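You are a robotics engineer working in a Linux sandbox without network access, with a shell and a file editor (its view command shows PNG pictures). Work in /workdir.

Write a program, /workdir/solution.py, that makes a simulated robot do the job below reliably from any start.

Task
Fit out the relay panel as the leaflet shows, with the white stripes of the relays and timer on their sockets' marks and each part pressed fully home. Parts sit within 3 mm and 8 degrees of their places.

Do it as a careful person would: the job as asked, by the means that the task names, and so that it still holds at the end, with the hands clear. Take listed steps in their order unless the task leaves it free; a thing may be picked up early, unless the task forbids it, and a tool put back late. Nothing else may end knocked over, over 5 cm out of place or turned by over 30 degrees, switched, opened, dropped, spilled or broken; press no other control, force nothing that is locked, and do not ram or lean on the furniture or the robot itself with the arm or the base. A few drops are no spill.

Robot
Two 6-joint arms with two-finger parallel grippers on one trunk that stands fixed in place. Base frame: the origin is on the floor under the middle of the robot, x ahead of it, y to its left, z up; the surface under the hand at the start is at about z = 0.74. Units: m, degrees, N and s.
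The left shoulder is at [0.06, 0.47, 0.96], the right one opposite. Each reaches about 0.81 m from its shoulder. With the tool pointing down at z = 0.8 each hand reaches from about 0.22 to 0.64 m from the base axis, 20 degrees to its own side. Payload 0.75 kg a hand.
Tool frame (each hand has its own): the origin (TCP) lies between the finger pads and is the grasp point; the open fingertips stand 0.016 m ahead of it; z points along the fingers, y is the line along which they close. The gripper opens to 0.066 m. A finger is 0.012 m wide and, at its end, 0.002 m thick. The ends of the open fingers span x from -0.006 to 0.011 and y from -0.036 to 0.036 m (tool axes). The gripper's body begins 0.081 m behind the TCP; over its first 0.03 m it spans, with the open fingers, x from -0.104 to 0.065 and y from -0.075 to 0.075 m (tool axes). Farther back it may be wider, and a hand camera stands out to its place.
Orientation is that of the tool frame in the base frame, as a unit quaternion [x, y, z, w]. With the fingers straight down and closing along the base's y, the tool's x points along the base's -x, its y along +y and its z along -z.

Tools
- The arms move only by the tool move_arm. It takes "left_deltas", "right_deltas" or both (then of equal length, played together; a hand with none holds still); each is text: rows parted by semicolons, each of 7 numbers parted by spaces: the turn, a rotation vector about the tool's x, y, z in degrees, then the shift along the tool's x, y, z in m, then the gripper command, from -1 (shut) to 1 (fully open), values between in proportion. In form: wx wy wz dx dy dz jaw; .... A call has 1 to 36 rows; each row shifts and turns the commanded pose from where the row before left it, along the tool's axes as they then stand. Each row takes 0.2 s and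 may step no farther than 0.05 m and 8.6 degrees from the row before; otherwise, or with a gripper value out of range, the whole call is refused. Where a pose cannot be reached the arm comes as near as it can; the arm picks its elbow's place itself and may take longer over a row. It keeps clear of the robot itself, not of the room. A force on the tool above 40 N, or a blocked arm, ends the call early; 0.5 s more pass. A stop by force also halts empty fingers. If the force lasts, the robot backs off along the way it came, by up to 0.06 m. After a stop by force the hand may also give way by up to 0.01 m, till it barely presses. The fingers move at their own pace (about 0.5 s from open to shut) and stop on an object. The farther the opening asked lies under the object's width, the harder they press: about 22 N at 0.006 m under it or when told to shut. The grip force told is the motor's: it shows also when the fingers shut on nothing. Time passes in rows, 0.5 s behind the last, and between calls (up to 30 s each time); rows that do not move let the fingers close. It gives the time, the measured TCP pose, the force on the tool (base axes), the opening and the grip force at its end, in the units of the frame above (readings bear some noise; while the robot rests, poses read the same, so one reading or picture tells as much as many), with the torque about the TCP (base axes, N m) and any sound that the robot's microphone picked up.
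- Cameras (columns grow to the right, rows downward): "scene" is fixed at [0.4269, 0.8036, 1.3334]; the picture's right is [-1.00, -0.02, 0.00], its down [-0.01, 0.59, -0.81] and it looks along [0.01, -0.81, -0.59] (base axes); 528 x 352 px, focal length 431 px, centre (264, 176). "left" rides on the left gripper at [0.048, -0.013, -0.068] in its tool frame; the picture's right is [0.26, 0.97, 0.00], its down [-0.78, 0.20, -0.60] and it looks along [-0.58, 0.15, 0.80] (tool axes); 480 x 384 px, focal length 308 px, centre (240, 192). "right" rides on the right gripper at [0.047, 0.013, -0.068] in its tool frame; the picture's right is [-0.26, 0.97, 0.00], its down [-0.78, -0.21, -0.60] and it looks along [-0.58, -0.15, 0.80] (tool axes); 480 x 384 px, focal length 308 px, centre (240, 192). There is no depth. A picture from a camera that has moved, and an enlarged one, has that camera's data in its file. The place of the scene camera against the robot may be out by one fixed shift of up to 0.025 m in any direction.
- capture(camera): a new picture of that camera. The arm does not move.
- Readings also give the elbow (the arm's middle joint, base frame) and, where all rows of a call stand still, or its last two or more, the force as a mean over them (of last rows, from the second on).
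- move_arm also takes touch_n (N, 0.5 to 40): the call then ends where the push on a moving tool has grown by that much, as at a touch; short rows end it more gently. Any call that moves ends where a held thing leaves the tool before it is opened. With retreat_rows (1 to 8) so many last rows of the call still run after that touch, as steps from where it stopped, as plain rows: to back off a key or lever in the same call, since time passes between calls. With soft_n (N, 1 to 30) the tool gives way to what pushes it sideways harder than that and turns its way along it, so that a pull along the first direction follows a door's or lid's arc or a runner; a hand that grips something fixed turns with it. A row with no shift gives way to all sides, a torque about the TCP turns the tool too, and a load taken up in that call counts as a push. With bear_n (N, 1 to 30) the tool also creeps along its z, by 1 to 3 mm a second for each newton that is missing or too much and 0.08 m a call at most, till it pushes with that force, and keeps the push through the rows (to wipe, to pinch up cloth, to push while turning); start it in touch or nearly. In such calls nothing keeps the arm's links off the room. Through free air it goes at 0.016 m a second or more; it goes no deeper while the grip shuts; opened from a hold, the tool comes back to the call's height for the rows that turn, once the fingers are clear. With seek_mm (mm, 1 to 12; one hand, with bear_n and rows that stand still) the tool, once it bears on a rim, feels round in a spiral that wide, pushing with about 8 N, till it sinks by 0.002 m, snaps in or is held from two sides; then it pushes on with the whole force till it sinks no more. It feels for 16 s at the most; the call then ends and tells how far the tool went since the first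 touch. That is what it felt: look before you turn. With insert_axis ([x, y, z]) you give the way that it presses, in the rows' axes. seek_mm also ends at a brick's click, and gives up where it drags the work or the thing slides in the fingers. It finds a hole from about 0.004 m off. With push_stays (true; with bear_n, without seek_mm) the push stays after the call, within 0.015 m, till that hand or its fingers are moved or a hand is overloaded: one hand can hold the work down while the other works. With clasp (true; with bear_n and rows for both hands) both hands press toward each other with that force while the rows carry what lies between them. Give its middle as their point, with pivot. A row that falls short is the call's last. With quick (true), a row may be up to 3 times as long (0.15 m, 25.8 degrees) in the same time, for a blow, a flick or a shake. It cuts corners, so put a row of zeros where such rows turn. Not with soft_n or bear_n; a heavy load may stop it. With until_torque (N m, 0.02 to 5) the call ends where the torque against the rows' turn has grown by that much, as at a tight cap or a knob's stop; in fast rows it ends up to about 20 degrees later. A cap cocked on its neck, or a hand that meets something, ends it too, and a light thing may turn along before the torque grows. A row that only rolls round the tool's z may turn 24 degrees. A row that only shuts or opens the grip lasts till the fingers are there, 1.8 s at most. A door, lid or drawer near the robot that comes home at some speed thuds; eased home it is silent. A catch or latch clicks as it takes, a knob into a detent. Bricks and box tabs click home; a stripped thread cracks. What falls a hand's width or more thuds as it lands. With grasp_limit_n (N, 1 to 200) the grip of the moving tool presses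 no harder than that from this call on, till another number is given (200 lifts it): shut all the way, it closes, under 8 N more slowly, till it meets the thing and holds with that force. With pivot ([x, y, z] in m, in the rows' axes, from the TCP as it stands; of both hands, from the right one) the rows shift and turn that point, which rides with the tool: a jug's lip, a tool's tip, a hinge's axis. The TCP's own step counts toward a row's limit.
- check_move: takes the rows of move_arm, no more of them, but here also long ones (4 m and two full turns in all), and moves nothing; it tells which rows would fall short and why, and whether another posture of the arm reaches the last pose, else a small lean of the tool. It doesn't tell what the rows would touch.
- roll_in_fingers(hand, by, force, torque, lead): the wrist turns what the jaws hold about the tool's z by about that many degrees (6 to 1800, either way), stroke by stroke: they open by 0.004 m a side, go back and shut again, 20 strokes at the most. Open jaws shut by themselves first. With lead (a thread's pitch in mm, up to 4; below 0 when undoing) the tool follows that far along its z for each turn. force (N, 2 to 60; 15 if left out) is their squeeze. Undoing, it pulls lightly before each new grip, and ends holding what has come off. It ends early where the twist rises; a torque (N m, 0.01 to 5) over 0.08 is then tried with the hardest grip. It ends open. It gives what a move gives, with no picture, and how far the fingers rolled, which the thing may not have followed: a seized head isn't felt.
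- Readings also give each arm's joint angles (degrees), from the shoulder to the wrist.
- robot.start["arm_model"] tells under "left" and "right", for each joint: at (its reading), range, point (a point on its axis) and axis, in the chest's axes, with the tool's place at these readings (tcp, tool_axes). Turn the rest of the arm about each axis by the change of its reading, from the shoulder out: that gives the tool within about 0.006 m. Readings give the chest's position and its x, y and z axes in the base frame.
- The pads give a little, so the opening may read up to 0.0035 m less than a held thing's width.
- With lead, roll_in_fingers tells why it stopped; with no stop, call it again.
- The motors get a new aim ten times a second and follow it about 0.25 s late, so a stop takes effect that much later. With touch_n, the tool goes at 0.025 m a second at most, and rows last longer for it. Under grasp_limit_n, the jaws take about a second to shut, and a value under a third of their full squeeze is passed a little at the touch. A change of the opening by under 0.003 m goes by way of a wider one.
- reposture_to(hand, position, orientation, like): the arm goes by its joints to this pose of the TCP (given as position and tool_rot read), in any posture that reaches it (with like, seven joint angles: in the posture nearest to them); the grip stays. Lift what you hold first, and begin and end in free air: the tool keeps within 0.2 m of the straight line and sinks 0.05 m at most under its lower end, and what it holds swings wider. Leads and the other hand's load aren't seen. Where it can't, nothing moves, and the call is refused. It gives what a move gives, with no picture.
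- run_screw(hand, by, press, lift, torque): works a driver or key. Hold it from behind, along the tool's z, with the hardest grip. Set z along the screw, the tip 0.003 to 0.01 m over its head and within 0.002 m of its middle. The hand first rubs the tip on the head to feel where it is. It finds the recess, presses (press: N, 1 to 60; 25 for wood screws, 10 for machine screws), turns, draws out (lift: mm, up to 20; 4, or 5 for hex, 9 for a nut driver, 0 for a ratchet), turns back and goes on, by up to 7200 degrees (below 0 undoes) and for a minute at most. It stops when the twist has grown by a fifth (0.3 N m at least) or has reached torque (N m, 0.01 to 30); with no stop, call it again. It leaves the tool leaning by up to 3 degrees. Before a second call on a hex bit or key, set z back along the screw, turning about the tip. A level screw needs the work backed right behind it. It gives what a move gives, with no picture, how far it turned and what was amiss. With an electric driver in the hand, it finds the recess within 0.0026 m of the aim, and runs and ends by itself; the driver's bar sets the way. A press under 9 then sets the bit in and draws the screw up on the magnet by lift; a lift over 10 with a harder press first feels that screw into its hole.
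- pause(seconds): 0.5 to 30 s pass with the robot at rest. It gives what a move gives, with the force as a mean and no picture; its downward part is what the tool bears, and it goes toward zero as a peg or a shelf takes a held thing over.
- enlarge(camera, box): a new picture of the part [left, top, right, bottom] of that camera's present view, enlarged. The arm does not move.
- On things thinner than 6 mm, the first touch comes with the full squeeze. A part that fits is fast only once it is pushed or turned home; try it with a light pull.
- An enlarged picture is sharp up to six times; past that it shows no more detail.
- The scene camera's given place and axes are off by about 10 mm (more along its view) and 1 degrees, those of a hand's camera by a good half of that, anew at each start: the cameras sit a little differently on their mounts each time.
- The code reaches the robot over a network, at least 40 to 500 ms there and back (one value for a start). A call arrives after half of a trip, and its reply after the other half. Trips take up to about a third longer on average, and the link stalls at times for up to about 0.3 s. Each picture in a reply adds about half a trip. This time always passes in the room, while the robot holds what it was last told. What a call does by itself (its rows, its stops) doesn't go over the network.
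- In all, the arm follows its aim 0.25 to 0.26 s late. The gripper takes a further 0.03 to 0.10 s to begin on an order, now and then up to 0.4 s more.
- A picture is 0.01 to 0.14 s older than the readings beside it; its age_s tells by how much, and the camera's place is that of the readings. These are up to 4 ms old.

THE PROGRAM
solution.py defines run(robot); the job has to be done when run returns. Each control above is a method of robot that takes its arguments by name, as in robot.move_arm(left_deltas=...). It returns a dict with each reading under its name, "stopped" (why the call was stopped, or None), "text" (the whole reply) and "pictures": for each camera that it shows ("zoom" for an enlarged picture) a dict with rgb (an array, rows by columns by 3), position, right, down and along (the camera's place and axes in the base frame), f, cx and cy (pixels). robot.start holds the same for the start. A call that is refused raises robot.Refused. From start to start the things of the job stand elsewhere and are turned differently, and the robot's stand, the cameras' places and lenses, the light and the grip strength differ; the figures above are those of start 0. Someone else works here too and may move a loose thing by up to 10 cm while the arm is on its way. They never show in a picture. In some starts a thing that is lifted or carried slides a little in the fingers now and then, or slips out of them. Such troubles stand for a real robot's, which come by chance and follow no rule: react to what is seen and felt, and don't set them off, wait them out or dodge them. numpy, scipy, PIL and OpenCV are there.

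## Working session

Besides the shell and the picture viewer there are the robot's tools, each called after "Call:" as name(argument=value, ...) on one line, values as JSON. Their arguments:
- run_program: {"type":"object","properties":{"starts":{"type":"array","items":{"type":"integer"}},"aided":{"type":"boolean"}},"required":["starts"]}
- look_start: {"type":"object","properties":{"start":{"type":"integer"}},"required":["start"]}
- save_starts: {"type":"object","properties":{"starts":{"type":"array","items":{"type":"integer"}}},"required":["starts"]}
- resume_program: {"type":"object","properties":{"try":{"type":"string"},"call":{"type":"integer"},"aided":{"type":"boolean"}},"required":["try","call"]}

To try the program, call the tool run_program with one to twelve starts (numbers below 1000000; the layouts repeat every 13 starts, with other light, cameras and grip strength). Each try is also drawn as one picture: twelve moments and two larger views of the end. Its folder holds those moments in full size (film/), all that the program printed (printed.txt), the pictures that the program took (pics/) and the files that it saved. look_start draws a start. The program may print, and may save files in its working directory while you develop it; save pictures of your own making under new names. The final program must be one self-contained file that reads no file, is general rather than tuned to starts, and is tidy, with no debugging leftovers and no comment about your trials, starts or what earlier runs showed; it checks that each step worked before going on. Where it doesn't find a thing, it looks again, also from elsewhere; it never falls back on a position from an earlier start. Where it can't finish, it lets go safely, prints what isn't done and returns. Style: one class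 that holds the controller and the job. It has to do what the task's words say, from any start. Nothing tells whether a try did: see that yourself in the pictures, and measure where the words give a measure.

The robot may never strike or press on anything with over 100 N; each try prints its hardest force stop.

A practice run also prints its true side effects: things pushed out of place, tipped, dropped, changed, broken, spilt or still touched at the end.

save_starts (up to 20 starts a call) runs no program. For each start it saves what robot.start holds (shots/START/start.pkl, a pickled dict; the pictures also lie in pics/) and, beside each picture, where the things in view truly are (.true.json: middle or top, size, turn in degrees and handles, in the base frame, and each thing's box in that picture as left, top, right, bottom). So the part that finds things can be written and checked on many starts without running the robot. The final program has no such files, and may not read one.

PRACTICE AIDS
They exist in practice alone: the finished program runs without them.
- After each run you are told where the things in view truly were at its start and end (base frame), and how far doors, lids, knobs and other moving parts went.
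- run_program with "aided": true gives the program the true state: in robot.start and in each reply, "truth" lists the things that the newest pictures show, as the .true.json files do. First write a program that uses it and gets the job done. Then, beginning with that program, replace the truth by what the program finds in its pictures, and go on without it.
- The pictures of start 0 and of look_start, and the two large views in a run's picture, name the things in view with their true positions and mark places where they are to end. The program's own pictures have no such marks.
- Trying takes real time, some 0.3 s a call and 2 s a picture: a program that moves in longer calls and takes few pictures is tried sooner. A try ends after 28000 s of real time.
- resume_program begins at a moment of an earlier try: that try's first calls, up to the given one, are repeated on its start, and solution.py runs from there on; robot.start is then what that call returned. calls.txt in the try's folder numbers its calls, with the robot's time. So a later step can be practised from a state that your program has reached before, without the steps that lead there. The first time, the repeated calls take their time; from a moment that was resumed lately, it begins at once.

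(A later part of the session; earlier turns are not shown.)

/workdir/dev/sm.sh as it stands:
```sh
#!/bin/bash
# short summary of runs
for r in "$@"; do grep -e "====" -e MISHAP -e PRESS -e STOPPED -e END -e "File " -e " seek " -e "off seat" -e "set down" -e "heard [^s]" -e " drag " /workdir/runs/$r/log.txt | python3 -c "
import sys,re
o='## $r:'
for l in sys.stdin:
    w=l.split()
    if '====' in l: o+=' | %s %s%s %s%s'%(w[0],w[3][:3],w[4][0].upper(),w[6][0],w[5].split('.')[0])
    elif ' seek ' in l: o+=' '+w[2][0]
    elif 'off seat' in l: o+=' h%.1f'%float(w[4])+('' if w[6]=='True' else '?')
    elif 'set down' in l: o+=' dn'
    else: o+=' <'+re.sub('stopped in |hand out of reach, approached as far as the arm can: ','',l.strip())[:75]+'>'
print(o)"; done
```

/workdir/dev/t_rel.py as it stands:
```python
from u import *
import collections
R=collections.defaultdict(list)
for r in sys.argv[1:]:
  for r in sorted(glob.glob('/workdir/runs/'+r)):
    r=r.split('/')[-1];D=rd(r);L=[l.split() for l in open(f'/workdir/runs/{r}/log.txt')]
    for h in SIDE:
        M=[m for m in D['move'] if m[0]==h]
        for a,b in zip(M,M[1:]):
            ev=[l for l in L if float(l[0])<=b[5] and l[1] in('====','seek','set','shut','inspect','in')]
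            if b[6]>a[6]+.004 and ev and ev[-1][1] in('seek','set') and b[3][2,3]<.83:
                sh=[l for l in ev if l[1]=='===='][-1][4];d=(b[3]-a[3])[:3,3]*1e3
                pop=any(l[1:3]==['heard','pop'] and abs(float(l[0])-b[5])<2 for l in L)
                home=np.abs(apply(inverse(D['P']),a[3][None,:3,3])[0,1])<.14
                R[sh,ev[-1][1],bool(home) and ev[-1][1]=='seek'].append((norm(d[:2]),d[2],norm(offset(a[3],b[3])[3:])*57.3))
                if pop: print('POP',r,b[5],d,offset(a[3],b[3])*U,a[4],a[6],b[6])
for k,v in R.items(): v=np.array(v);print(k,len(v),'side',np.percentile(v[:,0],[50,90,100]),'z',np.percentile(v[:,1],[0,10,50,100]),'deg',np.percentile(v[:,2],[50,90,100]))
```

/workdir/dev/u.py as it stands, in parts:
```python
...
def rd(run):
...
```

Call:
run_program(starts=[97,98,99,100,101,102,103,104,105,106,107,108], aided=true)

```text
start 97: the program ran to its end; ended at 1835 s after 884 calls; force stops 0; side effects: none; picture: runs/035_start97/film.png
truly, at the start (base frame, m): blue topped relay middle [0.321, 0.126, 0.772], turned 102.0 degrees; orange relay middle [0.661, 0.422, 0.772], turned -33.0 degrees; blue topped relay middle [0.588, 0.105, 0.772], turned 58.0 degrees; grey timer middle [0.628, 0.178, 0.756], turned 75.0 degrees; green fuse middle [0.346, -0.219, 0.747], turned 62.0 degrees; green fuse middle [0.328, 0.019, 0.747], turned 2.0 degrees; red fuse middle [0.451, 0.102, 0.755], turned 87.0 degrees; clear fuse cover middle [0.288, -0.037, 0.758], turned 79.0 degrees; clear fuse cover middle [0.526, -0.168, 0.758], turned 23.0 degrees; clear fuse cover middle [0.61, -0.056, 0.758], turned -160.0 degrees; red link plug middle [0.757, 0.284, 0.759], turned -22.0 degrees; yellow link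 plug middle [0.38, 0.146, 0.759], turned 158.0 degrees; blue link plug middle [0.336, 0.241, 0.759], turned -22.0 degrees; black link plug middle [0.386, 0.246, 0.759], turned 60.0 degrees; new blue coil middle [0.435, -0.31, 0.753], turned -82.0 degrees; blue work shirt middle [0.467, 0.673, 0.784], its own corners (two of the hem, then the upper outer ends) [[0.373, 0.665, 0.744], [0.477, 0.692, 0.742], [0.386, 0.544, 0.752], [0.398, 0.732, 0.741]], the middle of its top edge [0.577, 0.641, 0.744], 12% lying open
truly, at the end (base frame, m): blue topped relay middle [0.53, 0.203, 0.784], turned -90.0 degrees; orange relay middle [0.53, 0.141, 0.784], turned -90.0 degrees; blue topped relay middle [0.53, 0.079, 0.785], turned -90.0 degrees; grey timer middle [0.53, 0.017, 0.787], turned -90.0 degrees; green fuse middle [0.439, 0.172, 0.77], turned 90.0 degrees; green fuse middle [0.439, 0.212, 0.77], turned 90.0 degrees; red fuse middle [0.439, 0.132, 0.77], turned 90.0 degrees; clear fuse cover middle [0.438, 0.212, 0.776], turned 90.0 degrees; clear fuse cover middle [0.438, 0.172, 0.776], turned 90.0 degrees; clear fuse cover middle [0.438, 0.132, 0.776], turned -90.0 degrees; red link plug middle [0.462, 0.074, 0.771], turned -90.0 degrees; yellow link plug middle [0.462, 0.014, 0.771], turned 90.0 degrees; blue link plug middle [0.418, 0.074, 0.771], turned 90.0 degrees; black link plug middle [0.418, 0.014, 0.771], turned 90.0 degrees; grey arc cover middle [0.45, -0.47, 0.83], turned -90.0 degrees; white coil retainer middle [0.45, -0.47, 0.79], turned -90.0 degrees
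fuse cover: the part isn't where it was
All parts are fitted.

start 98: the program ran to its end; ended at 1746 s after 854 calls; force stops 0; side effects: none; picture: runs/035_start98/film.png
truly, at the start (base frame, m): blue topped relay middle [0.63, 0.146, 0.772], turned 98.0 degrees; orange relay middle [0.619, -0.057, 0.772], turned 84.0 degrees; blue topped relay middle [0.632, 0.073, 0.772], turned 16.0 degrees; grey timer middle [0.547, -0.06, 0.77], turned -160.0 degrees; green fuse middle [0.353, -0.236, 0.747], turned -3.0 degrees; green fuse middle [0.459, -0.538, 0.747], turned 13.0 degrees; red fuse middle [0.624, -0.114, 0.747], turned 53.0 degrees; clear fuse cover middle [0.302, -0.468, 0.758], turned 80.0 degrees; clear fuse cover middle [0.53, -0.51, 0.758], turned 143.0 degrees; clear fuse cover middle [0.615, -0.354, 0.758], turned -166.0 degrees; red link plug middle [0.347, -0.069, 0.759], turned -86.0 degrees; yellow link plug middle [0.539, -0.372, 0.759], turned -26.0 degrees; blue link plug middle [0.309, 0.071, 0.759], turned -177.0 degrees; black link plug middle [0.492, 0.127, 0.759], turned 67.0 degrees; blue work shirt middle [0.467, 0.373, 0.784], its own corners (two of the hem, then the upper outer ends) [[0.373, 0.365, 0.744], [0.477, 0.392, 0.742], [0.386, 0.244, 0.752], [0.398, 0.432, 0.741]], the middle of its top edge [0.577, 0.341, 0.744], 12% lying open
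truly, at the end (base frame, m): blue topped relay middle [0.53, -0.097, 0.784], turned -90.0 degrees; orange relay middle [0.53, -0.159, 0.785], turned -90.0 degrees; blue topped relay middle [0.53, -0.221, 0.784], turned -90.0 degrees; grey timer middle [0.53, -0.283, 0.786], turned -90.0 degrees; green fuse middle [0.439, -0.128, 0.77], turned 90.0 degrees; green fuse middle [0.439, -0.088, 0.77], turned 90.0 degrees; red fuse middle [0.439, -0.168, 0.77], turned -90.0 degrees; clear fuse cover middle [0.438, -0.128, 0.776], turned -90.0 degrees; clear fuse cover middle [0.438, -0.088, 0.776], turned 90.0 degrees; clear fuse cover middle [0.438, -0.168, 0.776], turned -90.0 degrees; red link plug middle [0.462, -0.226, 0.77], turned -90.0 degrees; yellow link plug middle [0.462, -0.286, 0.771], turned -90.0 degrees; blue link plug middle [0.418, -0.226, 0.771], turned -90.0 degrees; black link plug middle [0.418, -0.286, 0.771], turned 90.0 degrees; blue work shirt middle [0.467, 0.373, 0.784], its own corners (two of the hem, then the upper outer ends) [[0.373, 0.365, 0.744], [0.477, 0.392, 0.742], [0.386, 0.244, 0.752], [0.398, 0.432, 0.741]], the middle of its top edge [0.577, 0.341, 0.744], 12% lying open; new blue coil middle [0.435, -0.61, 0.753], turned -82.0 degrees
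All parts are fitted.

start 99: the program ran to its end; ended at 1640 s after 776 calls; force stops 0; side effects: none; picture: runs/035_start99/film.png
truly, at the start (base frame, m): blue topped relay middle [0.602, -0.068, 0.772], turned 153.0 degrees; orange relay middle [0.612, 0.234, 0.772], turned -34.0 degrees; blue topped relay middle [0.582, 0.069, 0.772], turned -20.0 degrees; grey timer middle [0.33, 0.059, 0.774], turned -161.0 degrees; green fuse middle [0.526, -0.25, 0.747], turned 65.0 degrees; green fuse middle [0.369, 0.211, 0.747], turned 108.0 degrees; red fuse middle [0.275, -0.17, 0.747], turned -17.0 degrees; clear fuse cover middle [0.341, -0.259, 0.758], turned 6.0 degrees; clear fuse cover middle [0.326, -0.047, 0.758], turned 14.0 degrees; clear fuse cover middle [0.637, -0.15, 0.758], turned 42.0 degrees; red link plug middle [0.621, 0.16, 0.759], turned -109.0 degrees; yellow link plug middle [0.396, 0.374, 0.759], turned 127.0 degrees; blue link plug middle [0.309, 0.333, 0.759], turned -75.0 degrees; black link plug middle [0.485, 0.215, 0.759], turned 33.0 degrees; new blue coil middle [0.435, -0.36, 0.753], turned -82.0 degrees
truly, at the end (base frame, m): blue topped relay middle [0.53, 0.029, 0.785], turned -90.0 degrees; orange relay middle [0.53, 0.091, 0.784], turned -90.0 degrees; blue topped relay middle [0.53, 0.153, 0.785], turned -90.0 degrees; grey timer middle [0.529, -0.033, 0.787], turned -90.0 degrees; red fuse middle [0.439, 0.082, 0.77], turned 90.0 degrees; clear fuse cover middle [0.438, 0.122, 0.776], turned 90.0 degrees; clear fuse cover middle [0.438, 0.082, 0.776], turned 90.0 degrees; red link plug middle [0.462, 0.025, 0.771], turned -90.0 degrees; yellow link plug middle [0.462, -0.036, 0.771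], turned -90.0 degrees; blue link plug middle [0.418, 0.024, 0.77], turned 90.0 degrees; black link plug middle [0.418, -0.036, 0.771], turned -90.0 degrees; grey arc cover middle [0.45, -0.52, 0.83], turned -90.0 degrees; white coil retainer middle [0.45, -0.52, 0.79], turned -90.0 degrees; burnt coil middle [0.45, -0.52, 0.773], turned -90.0 degrees; new blue coil middle [0.435, -0.36, 0.753], turned -82.0 degrees; blue work shirt middle [0.467, 0.623, 0.784], its own corners (two of the hem, then the upper outer ends) [[0.373, 0.615, 0.744], [0.477, 0.642, 0.742], [0.386, 0.494, 0.752], [0.398, 0.682, 0.741]], the middle of its top edge [0.577, 0.591, 0.744], 12% lying open
All parts are fitted.

start 100: the program ran to its end; ended at 2665 s after 1034 calls; force stops 0; side effects: none; picture: runs/035_start100/film.png
truly, at the start (base frame, m): blue topped relay middle [0.517, 0.228, 0.756], turned 22.0 degrees; orange relay middle [0.346, 0.077, 0.772], turned -147.0 degrees; blue topped relay middle [0.397, -0.061, 0.772], turned -126.0 degrees; grey timer middle [0.574, 0.023, 0.768], turned 0.0 degrees; green fuse middle [0.427, -0.147, 0.752], turned 125.0 degrees; green fuse middle [0.386, -0.424, 0.747], turned -137.0 degrees; red fuse middle [0.291, -0.246, 0.747], turned 97.0 degrees; clear fuse cover middle [0.546, -0.463, 0.758], turned 102.0 degrees; clear fuse cover middle [0.391, -0.279, 0.758], turned -45.0 degrees; clear fuse cover middle [0.611, -0.329, 0.758], turned -117.0 degrees; red link plug middle [0.309, -0.133, 0.759], turned -26.0 degrees; yellow link plug middle [0.349, -0.082, 0.759], turned -101.0 degrees; blue link plug middle [0.514, 0.012, 0.749], turned -22.0 degrees; black link plug middle [0.665, -0.154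, 0.759], turned -8.0 degrees; new blue coil middle [0.485, -0.56, 0.753], turned -82.0 degrees; blue work shirt middle [0.517, 0.423, 0.784], its own corners (two of the hem, then the upper outer ends) [[0.423, 0.415, 0.744], [0.527, 0.442, 0.742], [0.436, 0.294, 0.752], [0.448, 0.482, 0.741]], the middle of its top edge [0.627, 0.391, 0.744], 12% lying open
truly, at the end (base frame, m): blue topped relay middle [0.58, -0.171, 0.785], turned -90.0 degrees; orange relay middle [0.58, -0.109, 0.784], turned -90.0 degrees; blue topped relay middle [0.58, -0.047, 0.785], turned -90.0 degrees; grey timer middle [0.58, -0.233, 0.787], turned -90.0 degrees; green fuse middle [0.489, -0.038, 0.77], turned 90.0 degrees; clear fuse cover middle [0.488, -0.078, 0.776], turned 89.0 degrees; clear fuse cover middle [0.488, -0.038, 0.776], turned -90.0 degrees; red link plug middle [0.512, -0.176, 0.771], turned 90.0 degrees; yellow link plug middle [0.512, -0.236, 0.771], turned 90.0 degrees; blue link plug middle [0.468, -0.176, 0.771], turned 90.0 degrees; black link plug middle [0.468, -0.236, 0.771], turned 90.0 degrees; blue work shirt middle [0.517, 0.423, 0.784], its own corners (two of the hem, then the upper outer ends) [[0.423, 0.415, 0.744], [0.527, 0.442, 0.742], [0.436, 0.294, 0.752], [0.448, 0.482, 0.741]], the middle of its top edge [0.627, 0.391, 0.744], 12% lying open; new blue coil middle [0.485, -0.56, 0.753], turned -82.0 degrees; grey arc cover middle [0.5, -0.72, 0.83], turned -90.0 degrees
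All parts are fitted.

start 101: the program ran to its end; ended at 1590 s after 792 calls; force stops 0; side effects: none; picture: runs/035_start101/film.png
truly, at the start (base frame, m): blue topped relay middle [0.705, 0.198, 0.772], turned 76.0 degrees; orange relay middle [0.637, 0.074, 0.772], turned -100.0 degrees; blue topped relay middle [0.411, 0.063, 0.772], turned -178.0 degrees; grey timer middle [0.316, 0.065, 0.774], turned 133.0 degrees; green fuse middle [0.609, -0.378, 0.747], turned -120.0 degrees; green fuse middle [0.311, -0.441, 0.747], turned 139.0 degrees; red fuse middle [0.359, -0.325, 0.747], turned -9.0 degrees; clear fuse cover middle [0.357, -0.078, 0.758], turned 89.0 degrees; clear fuse cover middle [0.506, -0.325, 0.758], turned -152.0 degrees; clear fuse cover middle [0.631, -0.271, 0.758], turned 173.0 degrees; red link plug middle [0.617, 0.135, 0.759], turned -179.0 degrees; yellow link plug middle [0.587, -0.122, 0.759], turned 149.0 degrees; blue link plug middle [0.3, 0.169, 0.759], turned -135.0 degrees; black link plug middle [0.634, -0.039, 0.759], turned -71.0 degrees; blue work shirt middle [0.467, 0.473, 0.784], its own corners (two of the hem, then the upper outer ends) [[0.373, 0.465, 0.744], [0.477, 0.492, 0.742], [0.386, 0.344, 0.752], [0.398, 0.532, 0.741]], the middle of its top edge [0.577, 0.441, 0.744], 12% lying open
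truly, at the end (base frame, m): blue topped relay middle [0.53, -0.121, 0.784], turned -90.0 degrees; orange relay middle [0.529, -0.059, 0.785], turned -90.0 degrees; blue topped relay middle [0.53, 0.003, 0.784], turned -90.0 degrees; grey timer middle [0.529, -0.183, 0.787], turned -90.0 degrees; green fuse middle [0.439, 0.012, 0.77], turned -90.0 degrees; green fuse middle [0.439, -0.028, 0.77], turned -90.0 degrees; clear fuse cover middle [0.438, -0.028, 0.776], turned -90.0 degrees; clear fuse cover middle [0.438, 0.012, 0.776], turned 90.0 degrees; clear fuse cover middle [0.438, -0.068, 0.776], turned -90.0 degrees; red link plug middle [0.462, -0.126, 0.771], turned 90.0 degrees; yellow link plug middle [0.462, -0.186, 0.771], turned 90.0 degrees; blue work shirt middle [0.467, 0.473, 0.784], its own corners (two of the hem, then the upper outer ends) [[0.373, 0.465, 0.744], [0.477, 0.492, 0.742], [0.386, 0.344, 0.752], [0.398, 0.532, 0.741]], the middle of its top edge [0.577, 0.441, 0.744], 12% lying open; grey arc cover middle [0.45, -0.67, 0.83], turned -90.0 degrees; new blue coil middle [0.435, -0.51, 0.753], turned -82.0 degrees; white coil retainer middle [0.45, -0.67, 0.79], turned -90.0 degrees; burnt coil middle [0.45, -0.67, 0.773], turned -90.0 degrees
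All parts are fitted.

start 102: the program ran to its end; ended at 2622 s after 1148 calls; force stops 1, the hardest at 45 N; side effects: none; picture: runs/035_start102/film.png
truly, at the start (base frame, m): blue topped relay middle [0.476, 0.066, 0.772], turned 147.0 degrees; orange relay middle [0.544, 0.375, 0.756], turned 64.0 degrees; blue topped relay middle [0.35, 0.154, 0.772], turned -117.0 degrees; grey timer middle [0.652, 0.376, 0.756], turned -16.0 degrees; green fuse middle [0.539, -0.129, 0.747], turned 88.0 degrees; green fuse middle [0.407, -0.166, 0.747], turned 35.0 degrees; red fuse middle [0.587, -0.295, 0.747], turned 16.0 degrees; clear fuse cover middle [0.446, -0.26, 0.758], turned 11.0 degrees; clear fuse cover middle [0.637, -0.188, 0.758], turned -86.0 degrees; clear fuse cover middle [0.454, -0.384, 0.758], turned -91.0 degrees; red link plug middle [0.436, 0.3, 0.759], turned 126.0 degrees; yellow link plug middle [0.654, -0.14, 0.759], turned 74.0 degrees; blue link plug middle [0.722, 0.298, 0.759], turned -64.0 degrees; black link plug middle [0.481, -0.007, 0.759], turned -111.0 degrees; new blue coil middle [0.535, -0.41, 0.753], turned -82.0 degrees
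truly, at the end (base frame, m): blue topped relay middle [0.63, 0.103, 0.785], turned -90.0 degrees; orange relay middle [0.63, 0.043, 0.785], turned -90.0 degrees; blue topped relay middle [0.63, -0.021, 0.785], turned -90.0 degrees; grey timer middle [0.63, -0.083, 0.787], turned -90.0 degrees; red fuse middle [0.538, 0.032, 0.77], turned 90.0 degrees; clear fuse cover middle [0.538, 0.112, 0.776], turned 90.0 degrees; clear fuse cover middle [0.538, 0.032, 0.776], turned -89.0 degrees; clear fuse cover middle [0.538, 0.072, 0.776], turned 90.0 degrees; red link plug middle [0.562, -0.026, 0.771], turned -90.0 degrees; yellow link plug middle [0.562, -0.086, 0.771], turned 90.0 degrees; blue link plug middle [0.518, -0.026, 0.771], turned -90.0 degrees; black link plug middle [0.518, -0.086, 0.771], turned -90.0 degrees; grey arc cover middle [0.55, -0.57, 0.83], turned -90.0 degrees; red armature middle [0.55, -0.57, 0.812], turned -90.0 degrees; white coil retainer middle [0.55, -0.57, 0.79], turned -90.0 degrees; new blue coil middle [0.535, -0.41, 0.753], turned -82.0 degrees
green fuse: the part isn't where it was
All parts are fitted.

start 103: the program ran to its end; ended at 2599 s after 1191 calls; force stops 0; side effects: none; picture: runs/035_start103/film.png
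truly, at the start (base frame, m): blue topped relay middle [0.363, 0.265, 0.772], turned -129.0 degrees; orange relay middle [0.545, 0.375, 0.756], turned -116.0 degrees; blue topped relay middle [0.469, 0.212, 0.777], turned -90.0 degrees; grey timer middle [0.631, 0.119, 0.774], turned -74.0 degrees; green fuse middle [0.604, -0.156, 0.747], turned -13.0 degrees; green fuse middle [0.583, -0.335, 0.747], turned -177.0 degrees; red fuse middle [0.397, -0.136, 0.747], turned -13.0 degrees; clear fuse cover middle [0.407, 0.015, 0.758], turned -134.0 degrees; clear fuse cover middle [0.645, -0.261, 0.758], turned 4.0 degrees; clear fuse cover middle [0.331, -0.316, 0.758], turned -88.0 degrees; red link plug middle [0.671, 0.293, 0.759], turned -103.0 degrees; yellow link plug middle [0.652, -0.128, 0.759], turned 77.0 degrees; blue link plug middle [0.465, 0.15, 0.759], turned -25.0 degrees; black link plug middle [0.312, 0.066, 0.759], turned 125.0 degrees; new blue coil middle [0.485, -0.41, 0.753], turned -82.0 degrees
truly, at the end (base frame, m): blue topped relay middle [0.58, -0.021, 0.784], turned -90.0 degrees; orange relay middle [0.58, 0.041, 0.784], turned -90.0 degrees; blue topped relay middle [0.58, 0.103, 0.784], turned -90.0 degrees; grey timer middle [0.58, -0.083, 0.786], turned -90.0 degrees; green fuse middle [0.489, 0.072, 0.77], turned -90.0 degrees; green fuse middle [0.489, 0.112, 0.77], turned -90.0 degrees; red fuse middle [0.489, 0.032, 0.77], turned 90.0 degrees; clear fuse cover middle [0.488, 0.112, 0.776], turned -90.0 degrees; clear fuse cover middle [0.488, 0.032, 0.776], turned 90.0 degrees; clear fuse cover middle [0.488, 0.072, 0.776], turned 89.0 degrees; red link plug middle [0.512, -0.026, 0.771], turned -90.0 degrees; yellow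 link plug middle [0.512, -0.086, 0.771], turned 90.0 degrees; blue link plug middle [0.468, -0.026, 0.771], turned -90.0 degrees; black link plug middle [0.468, -0.086, 0.771], turned 90.0 degrees; grey arc cover middle [0.5, -0.57, 0.83], turned -90.0 degrees; red armature middle [0.5, -0.57, 0.812], turned -90.0 degrees
blue plug: the part isn't where it was
All parts are fitted.

start 104: the program ran to its end; ended at 2177 s after 967 calls; force stops 0; side effects: none; picture: runs/035_start104/film.png
truly, at the start (base frame, m): blue topped relay middle [0.428, 0.023, 0.772], turned 10.0 degrees; orange relay middle [0.369, 0.105, 0.772], turned 87.0 degrees; blue topped relay middle [0.312, 0.234, 0.772], turned 125.0 degrees; grey timer middle [0.49, 0.203, 0.766], turned 158.0 degrees; green fuse middle [0.485, -0.093, 0.747], turned -71.0 degrees; green fuse middle [0.72, -0.181, 0.747], turned -171.0 degrees; red fuse middle [0.615, -0.135, 0.747], turned 81.0 degrees; clear fuse cover middle [0.542, -0.196, 0.758], turned 25.0 degrees; clear fuse cover middle [0.573, -0.296, 0.758], turned -160.0 degrees; clear fuse cover middle [0.278, -0.045, 0.758], turned -16.0 degrees; red link plug middle [0.292, 0.152, 0.759], turned 100.0 degrees; yellow link plug middle [0.412, -0.033, 0.759], turned 93.0 degrees; blue link plug middle [0.614, 0.399, 0.759], turned -160.0 degrees; black link plug middle [0.674, 0.131, 0.759], turned -94.0 degrees; new blue coil middle [0.485, -0.36, 0.753], turned -82.0 degrees; blue work shirt middle [0.517, 0.623, 0.784], its own corners (two of the hem, then the upper outer ends) [[0.423, 0.615, 0.744], [0.527, 0.642, 0.742], [0.436, 0.494, 0.752], [0.448, 0.682, 0.741]], the middle of its top edge [0.627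, 0.591, 0.744], 12% lying open
truly, at the end (base frame, m): blue topped relay middle [0.579, 0.029, 0.785], turned -90.0 degrees; orange relay middle [0.579, 0.091, 0.785], turned -90.0 degrees; blue topped relay middle [0.579, 0.153, 0.785], turned -90.0 degrees; grey timer middle [0.58, -0.033, 0.787], turned -90.0 degrees; green fuse middle [0.489, 0.162, 0.77], turned 90.0 degrees; green fuse middle [0.489, 0.122, 0.77], turned -90.0 degrees; red fuse middle [0.488, 0.082, 0.77], turned 90.0 degrees; clear fuse cover middle [0.488, 0.082, 0.776], turned -90.0 degrees; clear fuse cover middle [0.488, 0.122, 0.776], turned -90.0 degrees; clear fuse cover middle [0.488, 0.162, 0.776], turned 90.0 degrees; red link plug middle [0.512, 0.024, 0.771], turned -90.0 degrees; yellow link plug middle [0.512, -0.036, 0.771], turned 90.0 degrees; blue link plug middle [0.468, 0.024, 0.771], turned 90.0 degrees; black link plug middle [0.468, -0.036, 0.771], turned -90.0 degrees; grey arc cover middle [0.5, -0.52, 0.83], turned -90.0 degrees; red armature middle [0.5, -0.52, 0.812], turned -90.0 degrees
timer: stopped in row 9 (left hand): the held thing left the tool; the commanded pose is now the measured one
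orange relay: the part isn't where it was
All parts are fitted.

start 105: the program ran to its end; ended at 2007 s after 1024 calls; force stops 0; side effects: none; picture: runs/035_start105/film.png
truly, at the start (base frame, m): blue topped relay middle [0.389, -0.057, 0.756], turned -107.0 degrees; orange relay middle [0.371, 0.242, 0.756], turned 68.0 degrees; blue topped relay middle [0.421, -0.001, 0.772], turned -119.0 degrees; grey timer middle [0.529, 0.112, 0.774], turned 81.0 degrees; green fuse middle [0.448, -0.204, 0.747], turned 103.0 degrees; green fuse middle [0.375, -0.405, 0.747], turned -42.0 degrees; red fuse middle [0.568, -0.445, 0.747], turned 127.0 degrees; clear fuse cover middle [0.555, -0.215, 0.758], turned 99.0 degrees; clear fuse cover middle [0.616, -0.342, 0.758], turned -151.0 degrees; clear fuse cover middle [0.315, -0.221, 0.758], turned 65.0 degrees; red link plug middle [0.666, -0.129, 0.759], turned 76.0 degrees; yellow link plug middle [0.636, 0.098, 0.746], turned 119.0 degrees; blue link plug middle [0.682, 0.188, 0.759], turned 68.0 degrees; black link plug middle [0.429, 0.046, 0.751], turned 179.0 degrees; new blue coil middle [0.485, -0.46, 0.753], turned -82.0 degrees; grey arc cover middle [0.5, -0.62, 0.83], turned -90.0 degrees
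truly, at the end (base frame, m): blue topped relay middle [0.58, -0.071, 0.784], turned -90.0 degrees; orange relay middle [0.58, -0.009, 0.785], turned -90.0 degrees; blue topped relay middle [0.58, 0.053, 0.784], turned -90.0 degrees; grey timer middle [0.58, -0.133, 0.787], turned -90.0 degrees; green fuse middle [0.489, 0.022, 0.77], turned -90.0 degrees; green fuse middle [0.489, 0.062, 0.77], turned 90.0 degrees; red fuse middle [0.489, -0.018, 0.77], turned -90.0 degrees; clear fuse cover middle [0.488, 0.062, 0.776], turned 90.0 degrees; clear fuse cover middle [0.488, -0.018, 0.776], turned -90.0 degrees; clear fuse cover middle [0.488, 0.022, 0.776], turned -90.0 degrees; red link plug middle [0.512, -0.076, 0.771], turned 90.0 degrees; yellow link plug middle [0.512, -0.136, 0.771], turned -90.0 degrees; blue link plug middle [0.468, -0.076, 0.771], turned 90.0 degrees; black link plug middle [0.468, -0.136, 0.771], turned -90.0 degrees; grey arc cover middle [0.5, -0.62, 0.83], turned -90.0 degrees; red armature middle [0.5, -0.62, 0.812], turned -90.0 degrees
yellow plug: the jaws didn't shut on the part as they should
yellow plug: the jaws didn't shut on the part as they should
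yellow plug: the jaws didn't shut on the part as they should
All parts are fitted.

start 106: the program ran to its end; ended at 1611 s after 795 calls; force stops 0; side effects: none; picture: runs/035_start106/film.png
truly, at the start (base frame, m): blue topped relay middle [0.698, 0.194, 0.772], turned -180.0 degrees; orange relay middle [0.637, 0.227, 0.772], turned 25.0 degrees; blue topped relay middle [0.717, 0.364, 0.772], turned 73.0 degrees; grey timer middle [0.351, 0.212, 0.774], turned 149.0 degrees; green fuse middle [0.491, -0.079, 0.755], turned 92.0 degrees; green fuse middle [0.658, -0.086, 0.747], turned 166.0 degrees; red fuse middle [0.604, -0.207, 0.747], turned 167.0 degrees; clear fuse cover middle [0.658, 0.066, 0.758], turned -11.0 degrees; clear fuse cover middle [0.377, -0.15, 0.758], turned 111.0 degrees; clear fuse cover middle [0.328, 0.094, 0.758], turned 93.0 degrees; red link plug middle [0.359, 0.354, 0.759], turned 137.0 degrees; yellow link plug middle [0.412, 0.28, 0.759], turned -50.0 degrees; blue link plug middle [0.478, 0.316, 0.759], turned -114.0 degrees; black link plug middle [0.609, 0.295, 0.759], turned -1.0 degrees; new blue coil middle [0.485, -0.26, 0.753], turned -82.0 degrees
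truly, at the end (base frame, m): blue topped relay middle [0.58, 0.129, 0.785], turned -90.0 degrees; orange relay middle [0.58, 0.191, 0.785], turned -90.0 degrees; blue topped relay middle [0.58, 0.253, 0.785], turned -90.0 degrees; grey timer middle [0.58, 0.067, 0.787], turned -90.0 degrees; green fuse middle [0.488, 0.262, 0.77], turned -90.0 degrees; green fuse middle [0.489, 0.222, 0.77], turned -90.0 degrees; red fuse middle [0.489, 0.182, 0.77], turned 90.0 degrees; clear fuse cover middle [0.488, 0.182, 0.776], turned -90.0 degrees; clear fuse cover middle [0.488, 0.222, 0.776], turned 90.0 degrees; clear fuse cover middle [0.488, 0.262, 0.776], turned 90.0 degrees; red link plug middle [0.512, 0.124, 0.771], turned -90.0 degrees; yellow link plug middle [0.512, 0.064, 0.771], turned 90.0 degrees; blue link plug middle [0.468, 0.124, 0.771], turned 90.0 degrees; black link plug middle [0.468, 0.064, 0.771], turned -90.0 degrees; grey arc cover middle [0.5, -0.42, 0.83], turned -90.0 degrees; red armature middle [0.5, -0.42, 0.812], turned -90.0 degrees
All parts are fitted.

start 107: the program ran to its end; ended at 1877 s after 938 calls; force stops 0; side effects: none; picture: runs/035_start107/film.png
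truly, at the start (base frame, m): blue topped relay middle [0.296, 0.331, 0.756], turned 136.0 degrees; orange relay middle [0.679, 0.34, 0.772], turned 41.0 degrees; blue topped relay middle [0.397, 0.281, 0.756], turned 57.0 degrees; grey timer middle [0.475, 0.213, 0.768], turned 90.0 degrees; green fuse middle [0.354, 0.038, 0.747], turned 82.0 degrees; green fuse middle [0.387, 0.117, 0.747], turned 51.0 degrees; red fuse middle [0.377, -0.042, 0.747], turned 172.0 degrees; clear fuse cover middle [0.543, -0.098, 0.758], turned -87.0 degrees; clear fuse cover middle [0.296, -0.13, 0.758], turned 164.0 degrees; clear fuse cover middle [0.407, -0.301, 0.758], turned 10.0 degrees; red link plug middle [0.541, 0.206, 0.759], turned 118.0 degrees; yellow link plug middle [0.66, 0.124, 0.759], turned -67.0 degrees; blue link plug middle [0.692, 0.397, 0.759], turned 175.0 degrees; black link plug middle [0.3, 0.162, 0.759], turned 163.0 degrees; new blue coil middle [0.485, -0.36, 0.753], turned -82.0 degrees
truly, at the end (base frame, m): blue topped relay middle [0.58, 0.029, 0.784], turned -90.0 degrees; orange relay middle [0.579, 0.091, 0.785], turned -90.0 degrees; blue topped relay middle [0.58, 0.153, 0.785], turned -90.0 degrees; grey timer middle [0.58, -0.034, 0.787], turned -90.0 degrees; green fuse middle [0.489, 0.122, 0.77], turned 90.0 degrees; green fuse middle [0.489, 0.162, 0.77], turned 90.0 degrees; red fuse middle [0.489, 0.082, 0.77], turned -90.0 degrees; clear fuse cover middle [0.488, 0.082, 0.776], turned -90.0 degrees; clear fuse cover middle [0.488, 0.162, 0.776], turned -90.0 degrees; clear fuse cover middle [0.488, 0.122, 0.776], turned -90.0 degrees; red link plug middle [0.512, 0.024, 0.771], turned 90.0 degrees; yellow link plug middle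 [0.512, -0.037, 0.771], turned -90.0 degrees; blue link plug middle [0.468, 0.024, 0.771], turned 90.0 degrees; black link plug middle [0.468, -0.036, 0.771], turned -90.0 degrees; grey arc cover middle [0.5, -0.52, 0.83], turned -90.0 degrees; red armature middle [0.5, -0.52, 0.812], turned -90.0 degrees
timer: the part slipped out of the fingers
All parts are fitted.

start 108: the program ran to its end; ended at 1889 s after 870 calls; force stops 0; side effects: none; picture: runs/035_start108/film.png
truly, at the start (base frame, m): blue topped relay middle [0.386, 0.117, 0.756], turned -84.0 degrees; orange relay middle [0.32, 0.308, 0.772], turned 23.0 degrees; blue topped relay middle [0.633, -0.003, 0.772], turned -141.0 degrees; grey timer middle [0.348, 0.241, 0.774], turned -122.0 degrees; green fuse middle [0.569, -0.213, 0.747], turned 149.0 degrees; green fuse middle [0.556, -0.106, 0.747], turned 62.0 degrees; red fuse middle [0.309, -0.12, 0.747], turned -169.0 degrees; clear fuse cover middle [0.307, -0.199, 0.758], turned -36.0 degrees; clear fuse cover middle [0.412, -0.296, 0.758], turned -145.0 degrees; clear fuse cover middle [0.338, 0.004, 0.758], turned -18.0 degrees; red link plug middle [0.416, 0.376, 0.759], turned 128.0 degrees; yellow link plug middle [0.714, 0.348, 0.759], turned -159.0 degrees; blue link plug middle [0.659, 0.174, 0.759], turned -141.0 degrees; black link plug middle [0.659, 0.308, 0.746], turned -35.0 degrees; blue work shirt middle [0.516, 0.623, 0.784], its own corners (two of the hem, then the upper outer ends) [[0.423, 0.615, 0.744], [0.527, 0.642, 0.742], [0.436, 0.494, 0.752], [0.448, 0.682, 0.741]], the middle of its top edge [0.627, 0.591, 0.744], 12% lying open
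truly, at the end (base frame, m): blue topped relay middle [0.579, 0.153, 0.785], turned -90.0 degrees; orange relay middle [0.579, 0.091, 0.785], turned -90.0 degrees; blue topped relay middle [0.58, 0.03, 0.785], turned -90.0 degrees; grey timer middle [0.58, -0.033, 0.786], turned -90.0 degrees; green fuse middle [0.489, 0.162, 0.77], turned 90.0 degrees; green fuse middle [0.489, 0.122, 0.77], turned 90.0 degrees; red fuse middle [0.489, 0.082, 0.77], turned -90.0 degrees; clear fuse cover middle [0.488, 0.082, 0.776], turned -90.0 degrees; clear fuse cover middle [0.488, 0.122, 0.776], turned 90.0 degrees; clear fuse cover middle [0.488, 0.162, 0.776], turned -90.0 degrees; red link plug middle [0.512, 0.024, 0.771], turned -90.0 degrees; yellow link plug middle [0.512, -0.036, 0.771], turned 90.0 degrees; blue link plug middle [0.468, 0.024, 0.771], turned -90.0 degrees; black link plug middle [0.468, -0.036, 0.771], turned -90.0 degrees; grey arc cover middle [0.5, -0.52, 0.83], turned -90.0 degrees; red armature middle [0.5, -0.52, 0.812], turned -90.0 degrees
fuse cover: the part isn't where it was
All parts are fitted.
```

```bash
cd /workdir; cp -r src keep/src035; for f in runs/035*/log.txt; do echo -n "$(basename $(dirname $f)) $(grep -c 'heard.*snap' $f)/$(grep -c 'heard.*pop' $f)/$(tail -1 $f | awk '{print $NF}') ; "; done; echo; grep -h " heard " runs/035*/log.txt | cut -d' ' -f2- | sort | uniq -c; dev/sm.sh 035_start100 035_start102 035_start103 035_start104 035_start105 035_start107; cd dev; python3 t_moved.py $(cd ../runs; ls -d 035_*) | cut -c1-200
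```

```text
035_start100 15/1/14 ; 035_start101 14/0/14 ; 035_start102 14/0/14 ; 035_start103 15/1/14 ; 035_start104 15/1/14 ; 035_start105 17/3/14 ; 035_start106 14/0/14 ; 035_start107 14/0/14 ; 035_start108 14/0/14 ; 035_start97 14/0/14 ; 035_start98 15/1/14 ; 035_start99 15/1/14 ; 
      8 heard pop
    176 heard snap
## 035_start100: | 932 greF r0 T h0.2 | 1014 greF r0 T h0.1 | 1078 redF r0 T h0.2 | 1148 greC r0 T h0.2 | 1215 greC r0 T h0.3 | 1596 greC r0 T h0.3 | 1655 redP r0 T h0.2 | 1728 yelP r0 T h0.0 | 1807 bluP r5 <1822 heard pop> T h0.8 <1883 PRESS 0.00 0.00 0.00 True> <1915 PRESS 0.00 0.00 0.00 True> | 1944 blaP r1 T h0.4 | 2031 bluR r1 T h-0.1 | 2140 oraR r1 T h0.1 | 2235 bluR l10 dn | 2315 bluR l5 F | 2404 bluR r0 F h-0.2 | 2498 greR l11 F | 2574 greR r0 T h0.1 <2664 END cpu 258 real 2434 home 14>
## 035_start102: | 455 greF r3 dn | 510 greF l0 <523 MISHAP the part isn't where it was> | 592 greF l0 T h0.1 | 669 greF r7 dn | 765 greF l0 T h0.4 | 836 redF r2 F <936 PRESS 0.10 2.73 0.24 False> h0.4 | 973 greC r3 dn | 1036 greC l0 T h0.4 | 1110 greC r4 dn | 1172 greC l0 F T h0.2 | 1276 greC r5 dn | 1343 greC l0 T h0.5 | 1410 redP l7 dn | 1473 redP r1 F <1562 PRESS 0.74 5.37 2.14 False> h0.3 | 1609 yelP r2 F h0.1 | 1681 bluP l3 F h0.2 | 1770 blaP r0 F h0.4 | 1853 bluR l1 F h-0.2 | 1954 oraR l12 dn | 2021 oraR l8 F | 2103 oraR l3 T h0.7 | 2219 bluR l12 dn | 2294 bluR r6 F h-0.2 | 2388 greR l13 dn | 2451 greR l8 dn | 2528 greR r1 F h-0.4 <2622 END cpu 143 real 2360 home 14>
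## 035_start103: | 590 greF r3 dn | 668 greF l0 T h-0.1 | 728 greF r2 T <791 PRESS 0.67 1.08 0.17 True> h-0.1 | 830 redF r1 T h0.0 | 878 greC l0 T h0.4 | 929 greC r2 T <977 heard pop> <992 PRESS 0.25 1.66 0.69 True> h0.4 | 1027 greC r1 T h0.5 | 1094 redP l3 F h0.4 | 1174 yelP r2 F h0.3 | 1236 bluP l2 <1243 MISHAP the part isn't where it was> | 1256 bluR l6 dn | 1309 bluP l4 F h0.3 | 1378 blaP r0 T h0.2 | 1434 bluR l0 F T h-0.3 | 2104 oraR l11 dn | 2157 oraR l6 F | 2232 oraR l1 T h0.7 | 2316 bluR l7 dn | 2374 bluR r1 F h-0.5 | 2451 greR l8 dn | 2514 greR r0 F h-0.4 <2599 END cpu 315 real 2495 home 14>
## 035_start104: | 628 greR l6 <656 STOPPED row 9 (left hand): the held thing left the tool; the commanded > <656 MISHAP row 9 (left hand): the held thing left the tool; the commanded p> | 736 greF r4 dn | 785 greF l0 T h-0.1 | 848 greF r7 dn | 903 greF l0 T h0.1 | 985 redF r2 T h0.3 | 1042 greR l18 dn | 1107 greC l0 T h0.2 | 1167 greC r3 dn | 1229 greC l0 T h0.4 | 1285 greC r3 dn | 1348 greC l0 T <1388 heard pop> h0.6 | 1413 redP l1 T h0.3 | 1491 yelP r0 T h-0.0 | 1569 bluP l0 T h0.5 | 1641 blaP l6 dn | 1721 blaP r0 T h0.5 | 1796 bluR l0 F h0.1 | 1887 oraR l2 <1899 MISHAP the part isn't where it was> | 1912 oraR l2 F h0.3 | 2000 bluR l5 F h-0.1 | 2087 greR r1 F h-0.4 <2177 END cpu 152 real 2013 home 14>
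## 035_start105: | 363 greF r3 T h0.3 | 439 greF r2 T h0.2 | 500 redF r0 T h0.1 | 556 greC r2 T <598 heard pop> h0.1 <621 PRESS 0.00 0.00 0.00 True> | 650 greC r1 T <691 heard pop> <703 PRESS 1.21 3.92 4.04 True> h0.3 | 743 greC r0 T <776 heard pop> <793 PRESS 0.12 1.87 0.24 True> h0.7 | 835 redP r3 T h0.1 | 905 yelP Ninf <905 drag left [629.5 98.5 767.2] [671.5 133.5 767.2]> | 940 greR l6 dn | 1009 yelP l15 <1024 MISHAP the jaws didn't shut on the part as they should> | 1042 yelP l19 <1053 MISHAP the jaws didn't shut on the part as they should> | 1067 yelP l17 <1084 MISHAP the jaws didn't shut on the part as they should> | 1099 yelP l18 dn | 1162 yelP r3 F h0.3 | 1234 bluP l7 dn | 1292 bluP r2 T h0.3 | 1366 greR r5 dn | 1417 blaP l8 dn | 1479 blaP r2 T h0.8 | 1537 bluR l1 F h-0.3 | 1623 oraR l6 dn | 1678 oraR r3 F h-0.3 | 1755 bluR r10 dn | 1842 bluR r1 T h-0.5 | 1928 greR r0 T h-0.2 <2007 END cpu 123 real 1824 home 14>
## 035_start107: | 449 greF l0 T h0.1 | 513 greF l0 T h0.1 | 564 redF l0 T h0.2 | 636 greC l0 T h0.2 | 694 greC r3 dn | 758 greC l0 T h0.5 | 810 greC r3 T h0.6 | 872 redP l0 F h-0.1 | 941 yelP l3 T h0.8 | 1014 bluP l0 F h0.1 | 1077 blaP l0 F h0.4 | 1137 bluR l5 dn | 1187 bluR l1 F h-0.2 | 1263 oraR l1 F h-0.1 | 1332 bluR l8 dn | 1375 bluR l3 F | 1464 bluR l1 F h-0.3 | 1544 greR l7 dn | 1601 greR r1 <1625 MISHAP the part slipped out of the fingers> | 1706 greR l5 dn | 1787 greR r1 T h0.1 <1877 END cpu 141 real 1813 home 14>
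035_start100 new clear fuse cover 1839.2 [0.486, -0.039, 0.78] (1807.0, 'blue plug', 'right')
035_start103 blue link plug 700.7 722.9 [0.47 0.15 0.76] [26.  9. -3.] [(668.0, 'green fuse', 'left')]
035_start104 orange relay 232.8 237.3 [0.37 0.1  0.77] [  4.  57. -16.] []
035_start104 orange relay 643.3 665.4 [0.37 0.16 0.76] [-12.  -8.   0.] [(628.0, 'grey relay', 'left')]
035_start104 orange relay 1050.3 1073.1 [0.36 0.15 0.76] [-5.  3.  0.] [(1042.0, 'grey relay', 'left')]
035_start97 new clear fuse cover 492.0 [0.344, -0.083, 0.758] (447.0, 'green fuse', 'right')
```

```bash
cd /workdir && for f in runs/035*/log.txt; do grep -v aligned $f | grep -B3 -A1 -E " heard pop" | cut -c1-100 | sed "s|^|$(basename $(dirname $f) | cut -c10-) |"; done; cd dev; python3 t_rel.py '035*'; python3 - <<'E'
from u import *
D=rd('035_start105')
for h,o,r,T,f,tm,op in D['move']:
    if any(-8<tm-t<2 for t in(598,691,776)) and h=='right': print(h,tm,len(o),(T[:3,3]*1e3).round(1),T[2,:3],f,op)
E
```

```text
100 1817 settle [ 1.1 -0.5 0.1] 0.26 [ 0.3 -0.3 0.1]
100 1820 settle [-1.3 -0.6 -0.1] 2.07 [ 0.1 0.3 -0. ]
100 1822 settle [ 0.1 1. -0. ] -0.78 [ 0.1 0.2 -0.3]
100 1822 heard pop
100 1823 shut 30.00 31.00 [ 0.4 -3. 1.3] 25.60
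103 971 relax [1.7, 0.8, 0.7] 5.06
103 972 relax [4.6, 3.7, -1.2] 7.59
103 974 relax [-4.9, -4.4, 0.3] 7.50
103 977 heard pop
103 992 in seat [136, 137] greC g 1.19 o 0.80 moved [ 0.1 -0.3 1.7] 179 err [-0.3 -0.5 -0.6] tilt 0 0 ya
104 1388 stop stopped in row 3 (left hand): it sank and bears again, or is held from two sides; the comm
104 1388 seek True [-0.6 -0.2 0.5 0.1 0.7 -0.2]
104 1388 relax [-0.1, -0.6, 4.2] 5.53
104 1388 heard pop
104 1390 relax [0.2, 0.0, -1.8] 2.09
105 595 seek True [ 0. -0. -0. -0.3 0.1 0.1]
105 595 relax [-4.0, -4.4, -1.7] 7.84
105 596 relax [-1.6, -0.6, 0.7] 4.41
105 598 heard pop
105 621 in seat [87, 88] greC g 1.20 o 0.82 moved [-0.1 0.1 0.1] 0 err [ 0.3 0.1 -1.2] tilt 0 0 yaw 90.0
105 --
105 688 seek True [ 0.1 0.1 0.5 -0.2 -0.2 0.4]
105 688 relax [-6.0, -3.6, -2.1] 13.31
105 690 relax [-0.9, -2.5, 0.1] 4.25
105 691 heard pop
105 703 in seat [95, 96] greC g 1.08 o 0.75 moved [-0.9 -0.4 4. ] 179 err [ 1.2 0.6 -1.4] tilt 7 4 yaw -
105 --
105 773 seek True [-0.6 0.1 0.2 -0.1 0.3 -0.8]
105 773 relax [-3.8, -6.2, -1.8] 10.29
105 775 relax [0.6, -0.2, -1.6] 3.07
105 776 heard pop
105 793 in seat [105, 106] greC g 1.17 o 0.79 moved [0.3 0.1 1.8] 179 err [ 0.2 0.1 -0.4] tilt 0 0 yaw -
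98 640 seek True [ 0. -0.2 -0.5 0.3 -0.4 0. ]
98 640 relax [-4.7, -4.4, -3.7] 8.42
98 641 relax [2.2, 0.6, 1.7] 4.82
98 642 heard pop
98 664 in seat [92, 93] greC g 1.28 o 0.83 moved [-0.1 0.3 1.4] 179 err [-0.4 0. -0.9] tilt 0 0 yaw 90.
99 600 seek True [ 0.3 -0.6 0.3 -0.5 -0.9 -0.2]
99 600 relax [-2.6, 2.6, -4.5] 7.61
99 601 relax [0.0, -1.0, -0.4] 2.02
99 603 heard pop
99 620 in seat [87, 88] greC g 1.25 o 0.84 moved [-0.1 -0.4 1.6] 0 err [-0.3 -0.2 -0.7] tilt 0 0 yaw 89
POP 035_start103 977.0 [-3.61  2.15  0.  ] [ 1.41 -3.62  1.6   0.37 -0.07  0.17] [4.1, 2.8, 0.7] 0.0291 0.0411
POP 035_start105 597.9 [-2.34  0.5   0.16] [-0.48  2.34  0.21 -0.58  0.09 -0.41] [-1.6, -0.6, 0.7] 0.029 0.0409
POP 035_start105 691.0 [-5.52  2.89 -0.86] [ 1.83 -5.56  2.31  0.81 -0.17 -0.35] [-0.9, -2.5, 0.1] 0.029 0.0412
POP 035_start105 776.2 [ 1.91 -4.05 -1.24] [ 1.02  4.01  2.11 -0.53 -0.    0.58] [0.6, -0.2, -1.6] 0.0109 0.0231
POP 035_start98 642.5 [-0.91 -1.19 -0.03] [-0.91  1.19  0.01 -0.22 -0.23  0.  ] [2.2, 0.6, 1.7] 0.0108 0.0228
POP 035_start99 603.0 [-0.58  0.75 -0.31] [ 0.64  0.75  0.17 -0.1   0.24  0.24] [0.0, -1.0, -0.4] 0.011 0.0229
('relay', 'set', False) 21 side [0.45 1.83 2.07] z [-1.74 -1.44 -0.18  0.73] deg [0.16 0.59 0.81]
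('relay', 'seek', False) 15 side [1.77 7.83 9.09] z [-3.22 -0.82 -0.1   0.38] deg [0.45 1.13 1.17]
('fuse', 'seek', True) 36 side [0.45 2.31 5.84] z [-1.12 -0.18  0.1   4.55] deg [0.24 0.53 1.08]
('cover', 'seek', True) 36 side [0.86 3.59 6.23] z [-1.24 -0.36 -0.    0.56] deg [0.27 0.58 0.89]
('plug', 'seek', True) 48 side [ 0.41  3.84 10.46] z [-3.66 -0.34  0.2   1.23] deg [0.26 0.68 1.09]
('relay', 'seek', True) 48 side [ 0.71  6.68 14.4 ] z [-1.03 -0.48  0.29  1.59] deg [0.36 1.11 1.85]
('plug', 'set', False) 10 side [0.29 2.03 2.12] z [-1.5  -0.79 -0.    0.96] deg [0.18 0.51 0.59]
('fuse', 'set', False) 13 side [0.45 1.19 1.3 ] z [-2.01 -1.54 -0.29  0.21] deg [0.18 0.28 0.34]
('cover', 'set', False) 9 side [0.52 0.73 0.86] z [-2.12 -2.11 -0.    0.49] deg [0.17 0.24 0.28]
('plug', 'seek', False) 1 side [0.68 0.68 0.68] z [-0.57 -0.57 -0.57 -0.57] deg [0.38 0.38 0.38]
right 590.5 3 [490.7  57.7 820. ] [-0.64  0.01 -0.77] [-5.2, -5.1, 0.1] 0.029
right 591.6 3 [492.4  59.4 821.9] [-0.65  0.01 -0.76] [-7.7, -7.8, 1.1] 0.029
right 594.8 4 [492.4  58.7 799.1] [-0.65  0.01 -0.76] [-4.0, -4.4, -1.7] 0.029
right 596.4 6 [492.4  58.5 799.1] [-0.64  0.01 -0.77] [-1.6, -0.6, 0.7] 0.029
right 597.9 4 [490.   59.  799.3] [-0.64  0.01 -0.77] [-2.4, -2.5, 2.5] 0.0409
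right 599.6 6 [485.1  53.9 849.7] [-0.62  0.04 -0.78] [1.2, 0.2, -3.8] 0.0409
right 683.1 3 [491.1  12.4 820. ] [ 0.58  0.01 -0.81] [-6.4, -6.0, 1.5] 0.029
right 684.6 3 [491.2  12.5 820.1] [ 0.58  0.01 -0.81] [-7.7, -6.2, 0.8] 0.029
right 688.0 4 [492.   12.8 796.6] [ 0.59  0.01 -0.81] [-6.0, -3.6, -2.1] 0.029
right 689.6 6 [491.9  12.7 796.5] [ 0.59  0.01 -0.81] [-0.9, -2.5, 0.1] 0.029
right 691.0 4 [486.4  15.6 795.7] [ 0.58  0.   -0.81] [-3.1, -3.4, 2.2] 0.0412
right 692.7 6 [477.7  13.4 847.3] [ 0.57 -0.03 -0.82] [1.4, 0.8, -3.2] 0.0409
right 769.5 3 [482.3 -17.7 822. ] [ 0.5   0.01 -0.86] [-2.5, -3.1, 2.0] 0.0109
right 773.0 4 [482.4 -17.1 796.9] [ 0.51  0.01 -0.86] [-3.8, -6.2, -1.8] 0.0109
right 774.6 6 [482.3 -17.2 797. ] [ 0.51  0.01 -0.86] [0.6, -0.2, -1.6] 0.0109
right 776.2 4 [484.2 -21.3 795.8] [ 0.51  0.02 -0.86] [2.8, 3.5, 1.9] 0.0231
right 777.8 6 [479.5 -24.8 849.3] [ 0.49  0.05 -0.87] [0.2, 0.5, -4.8] 0.0229
```

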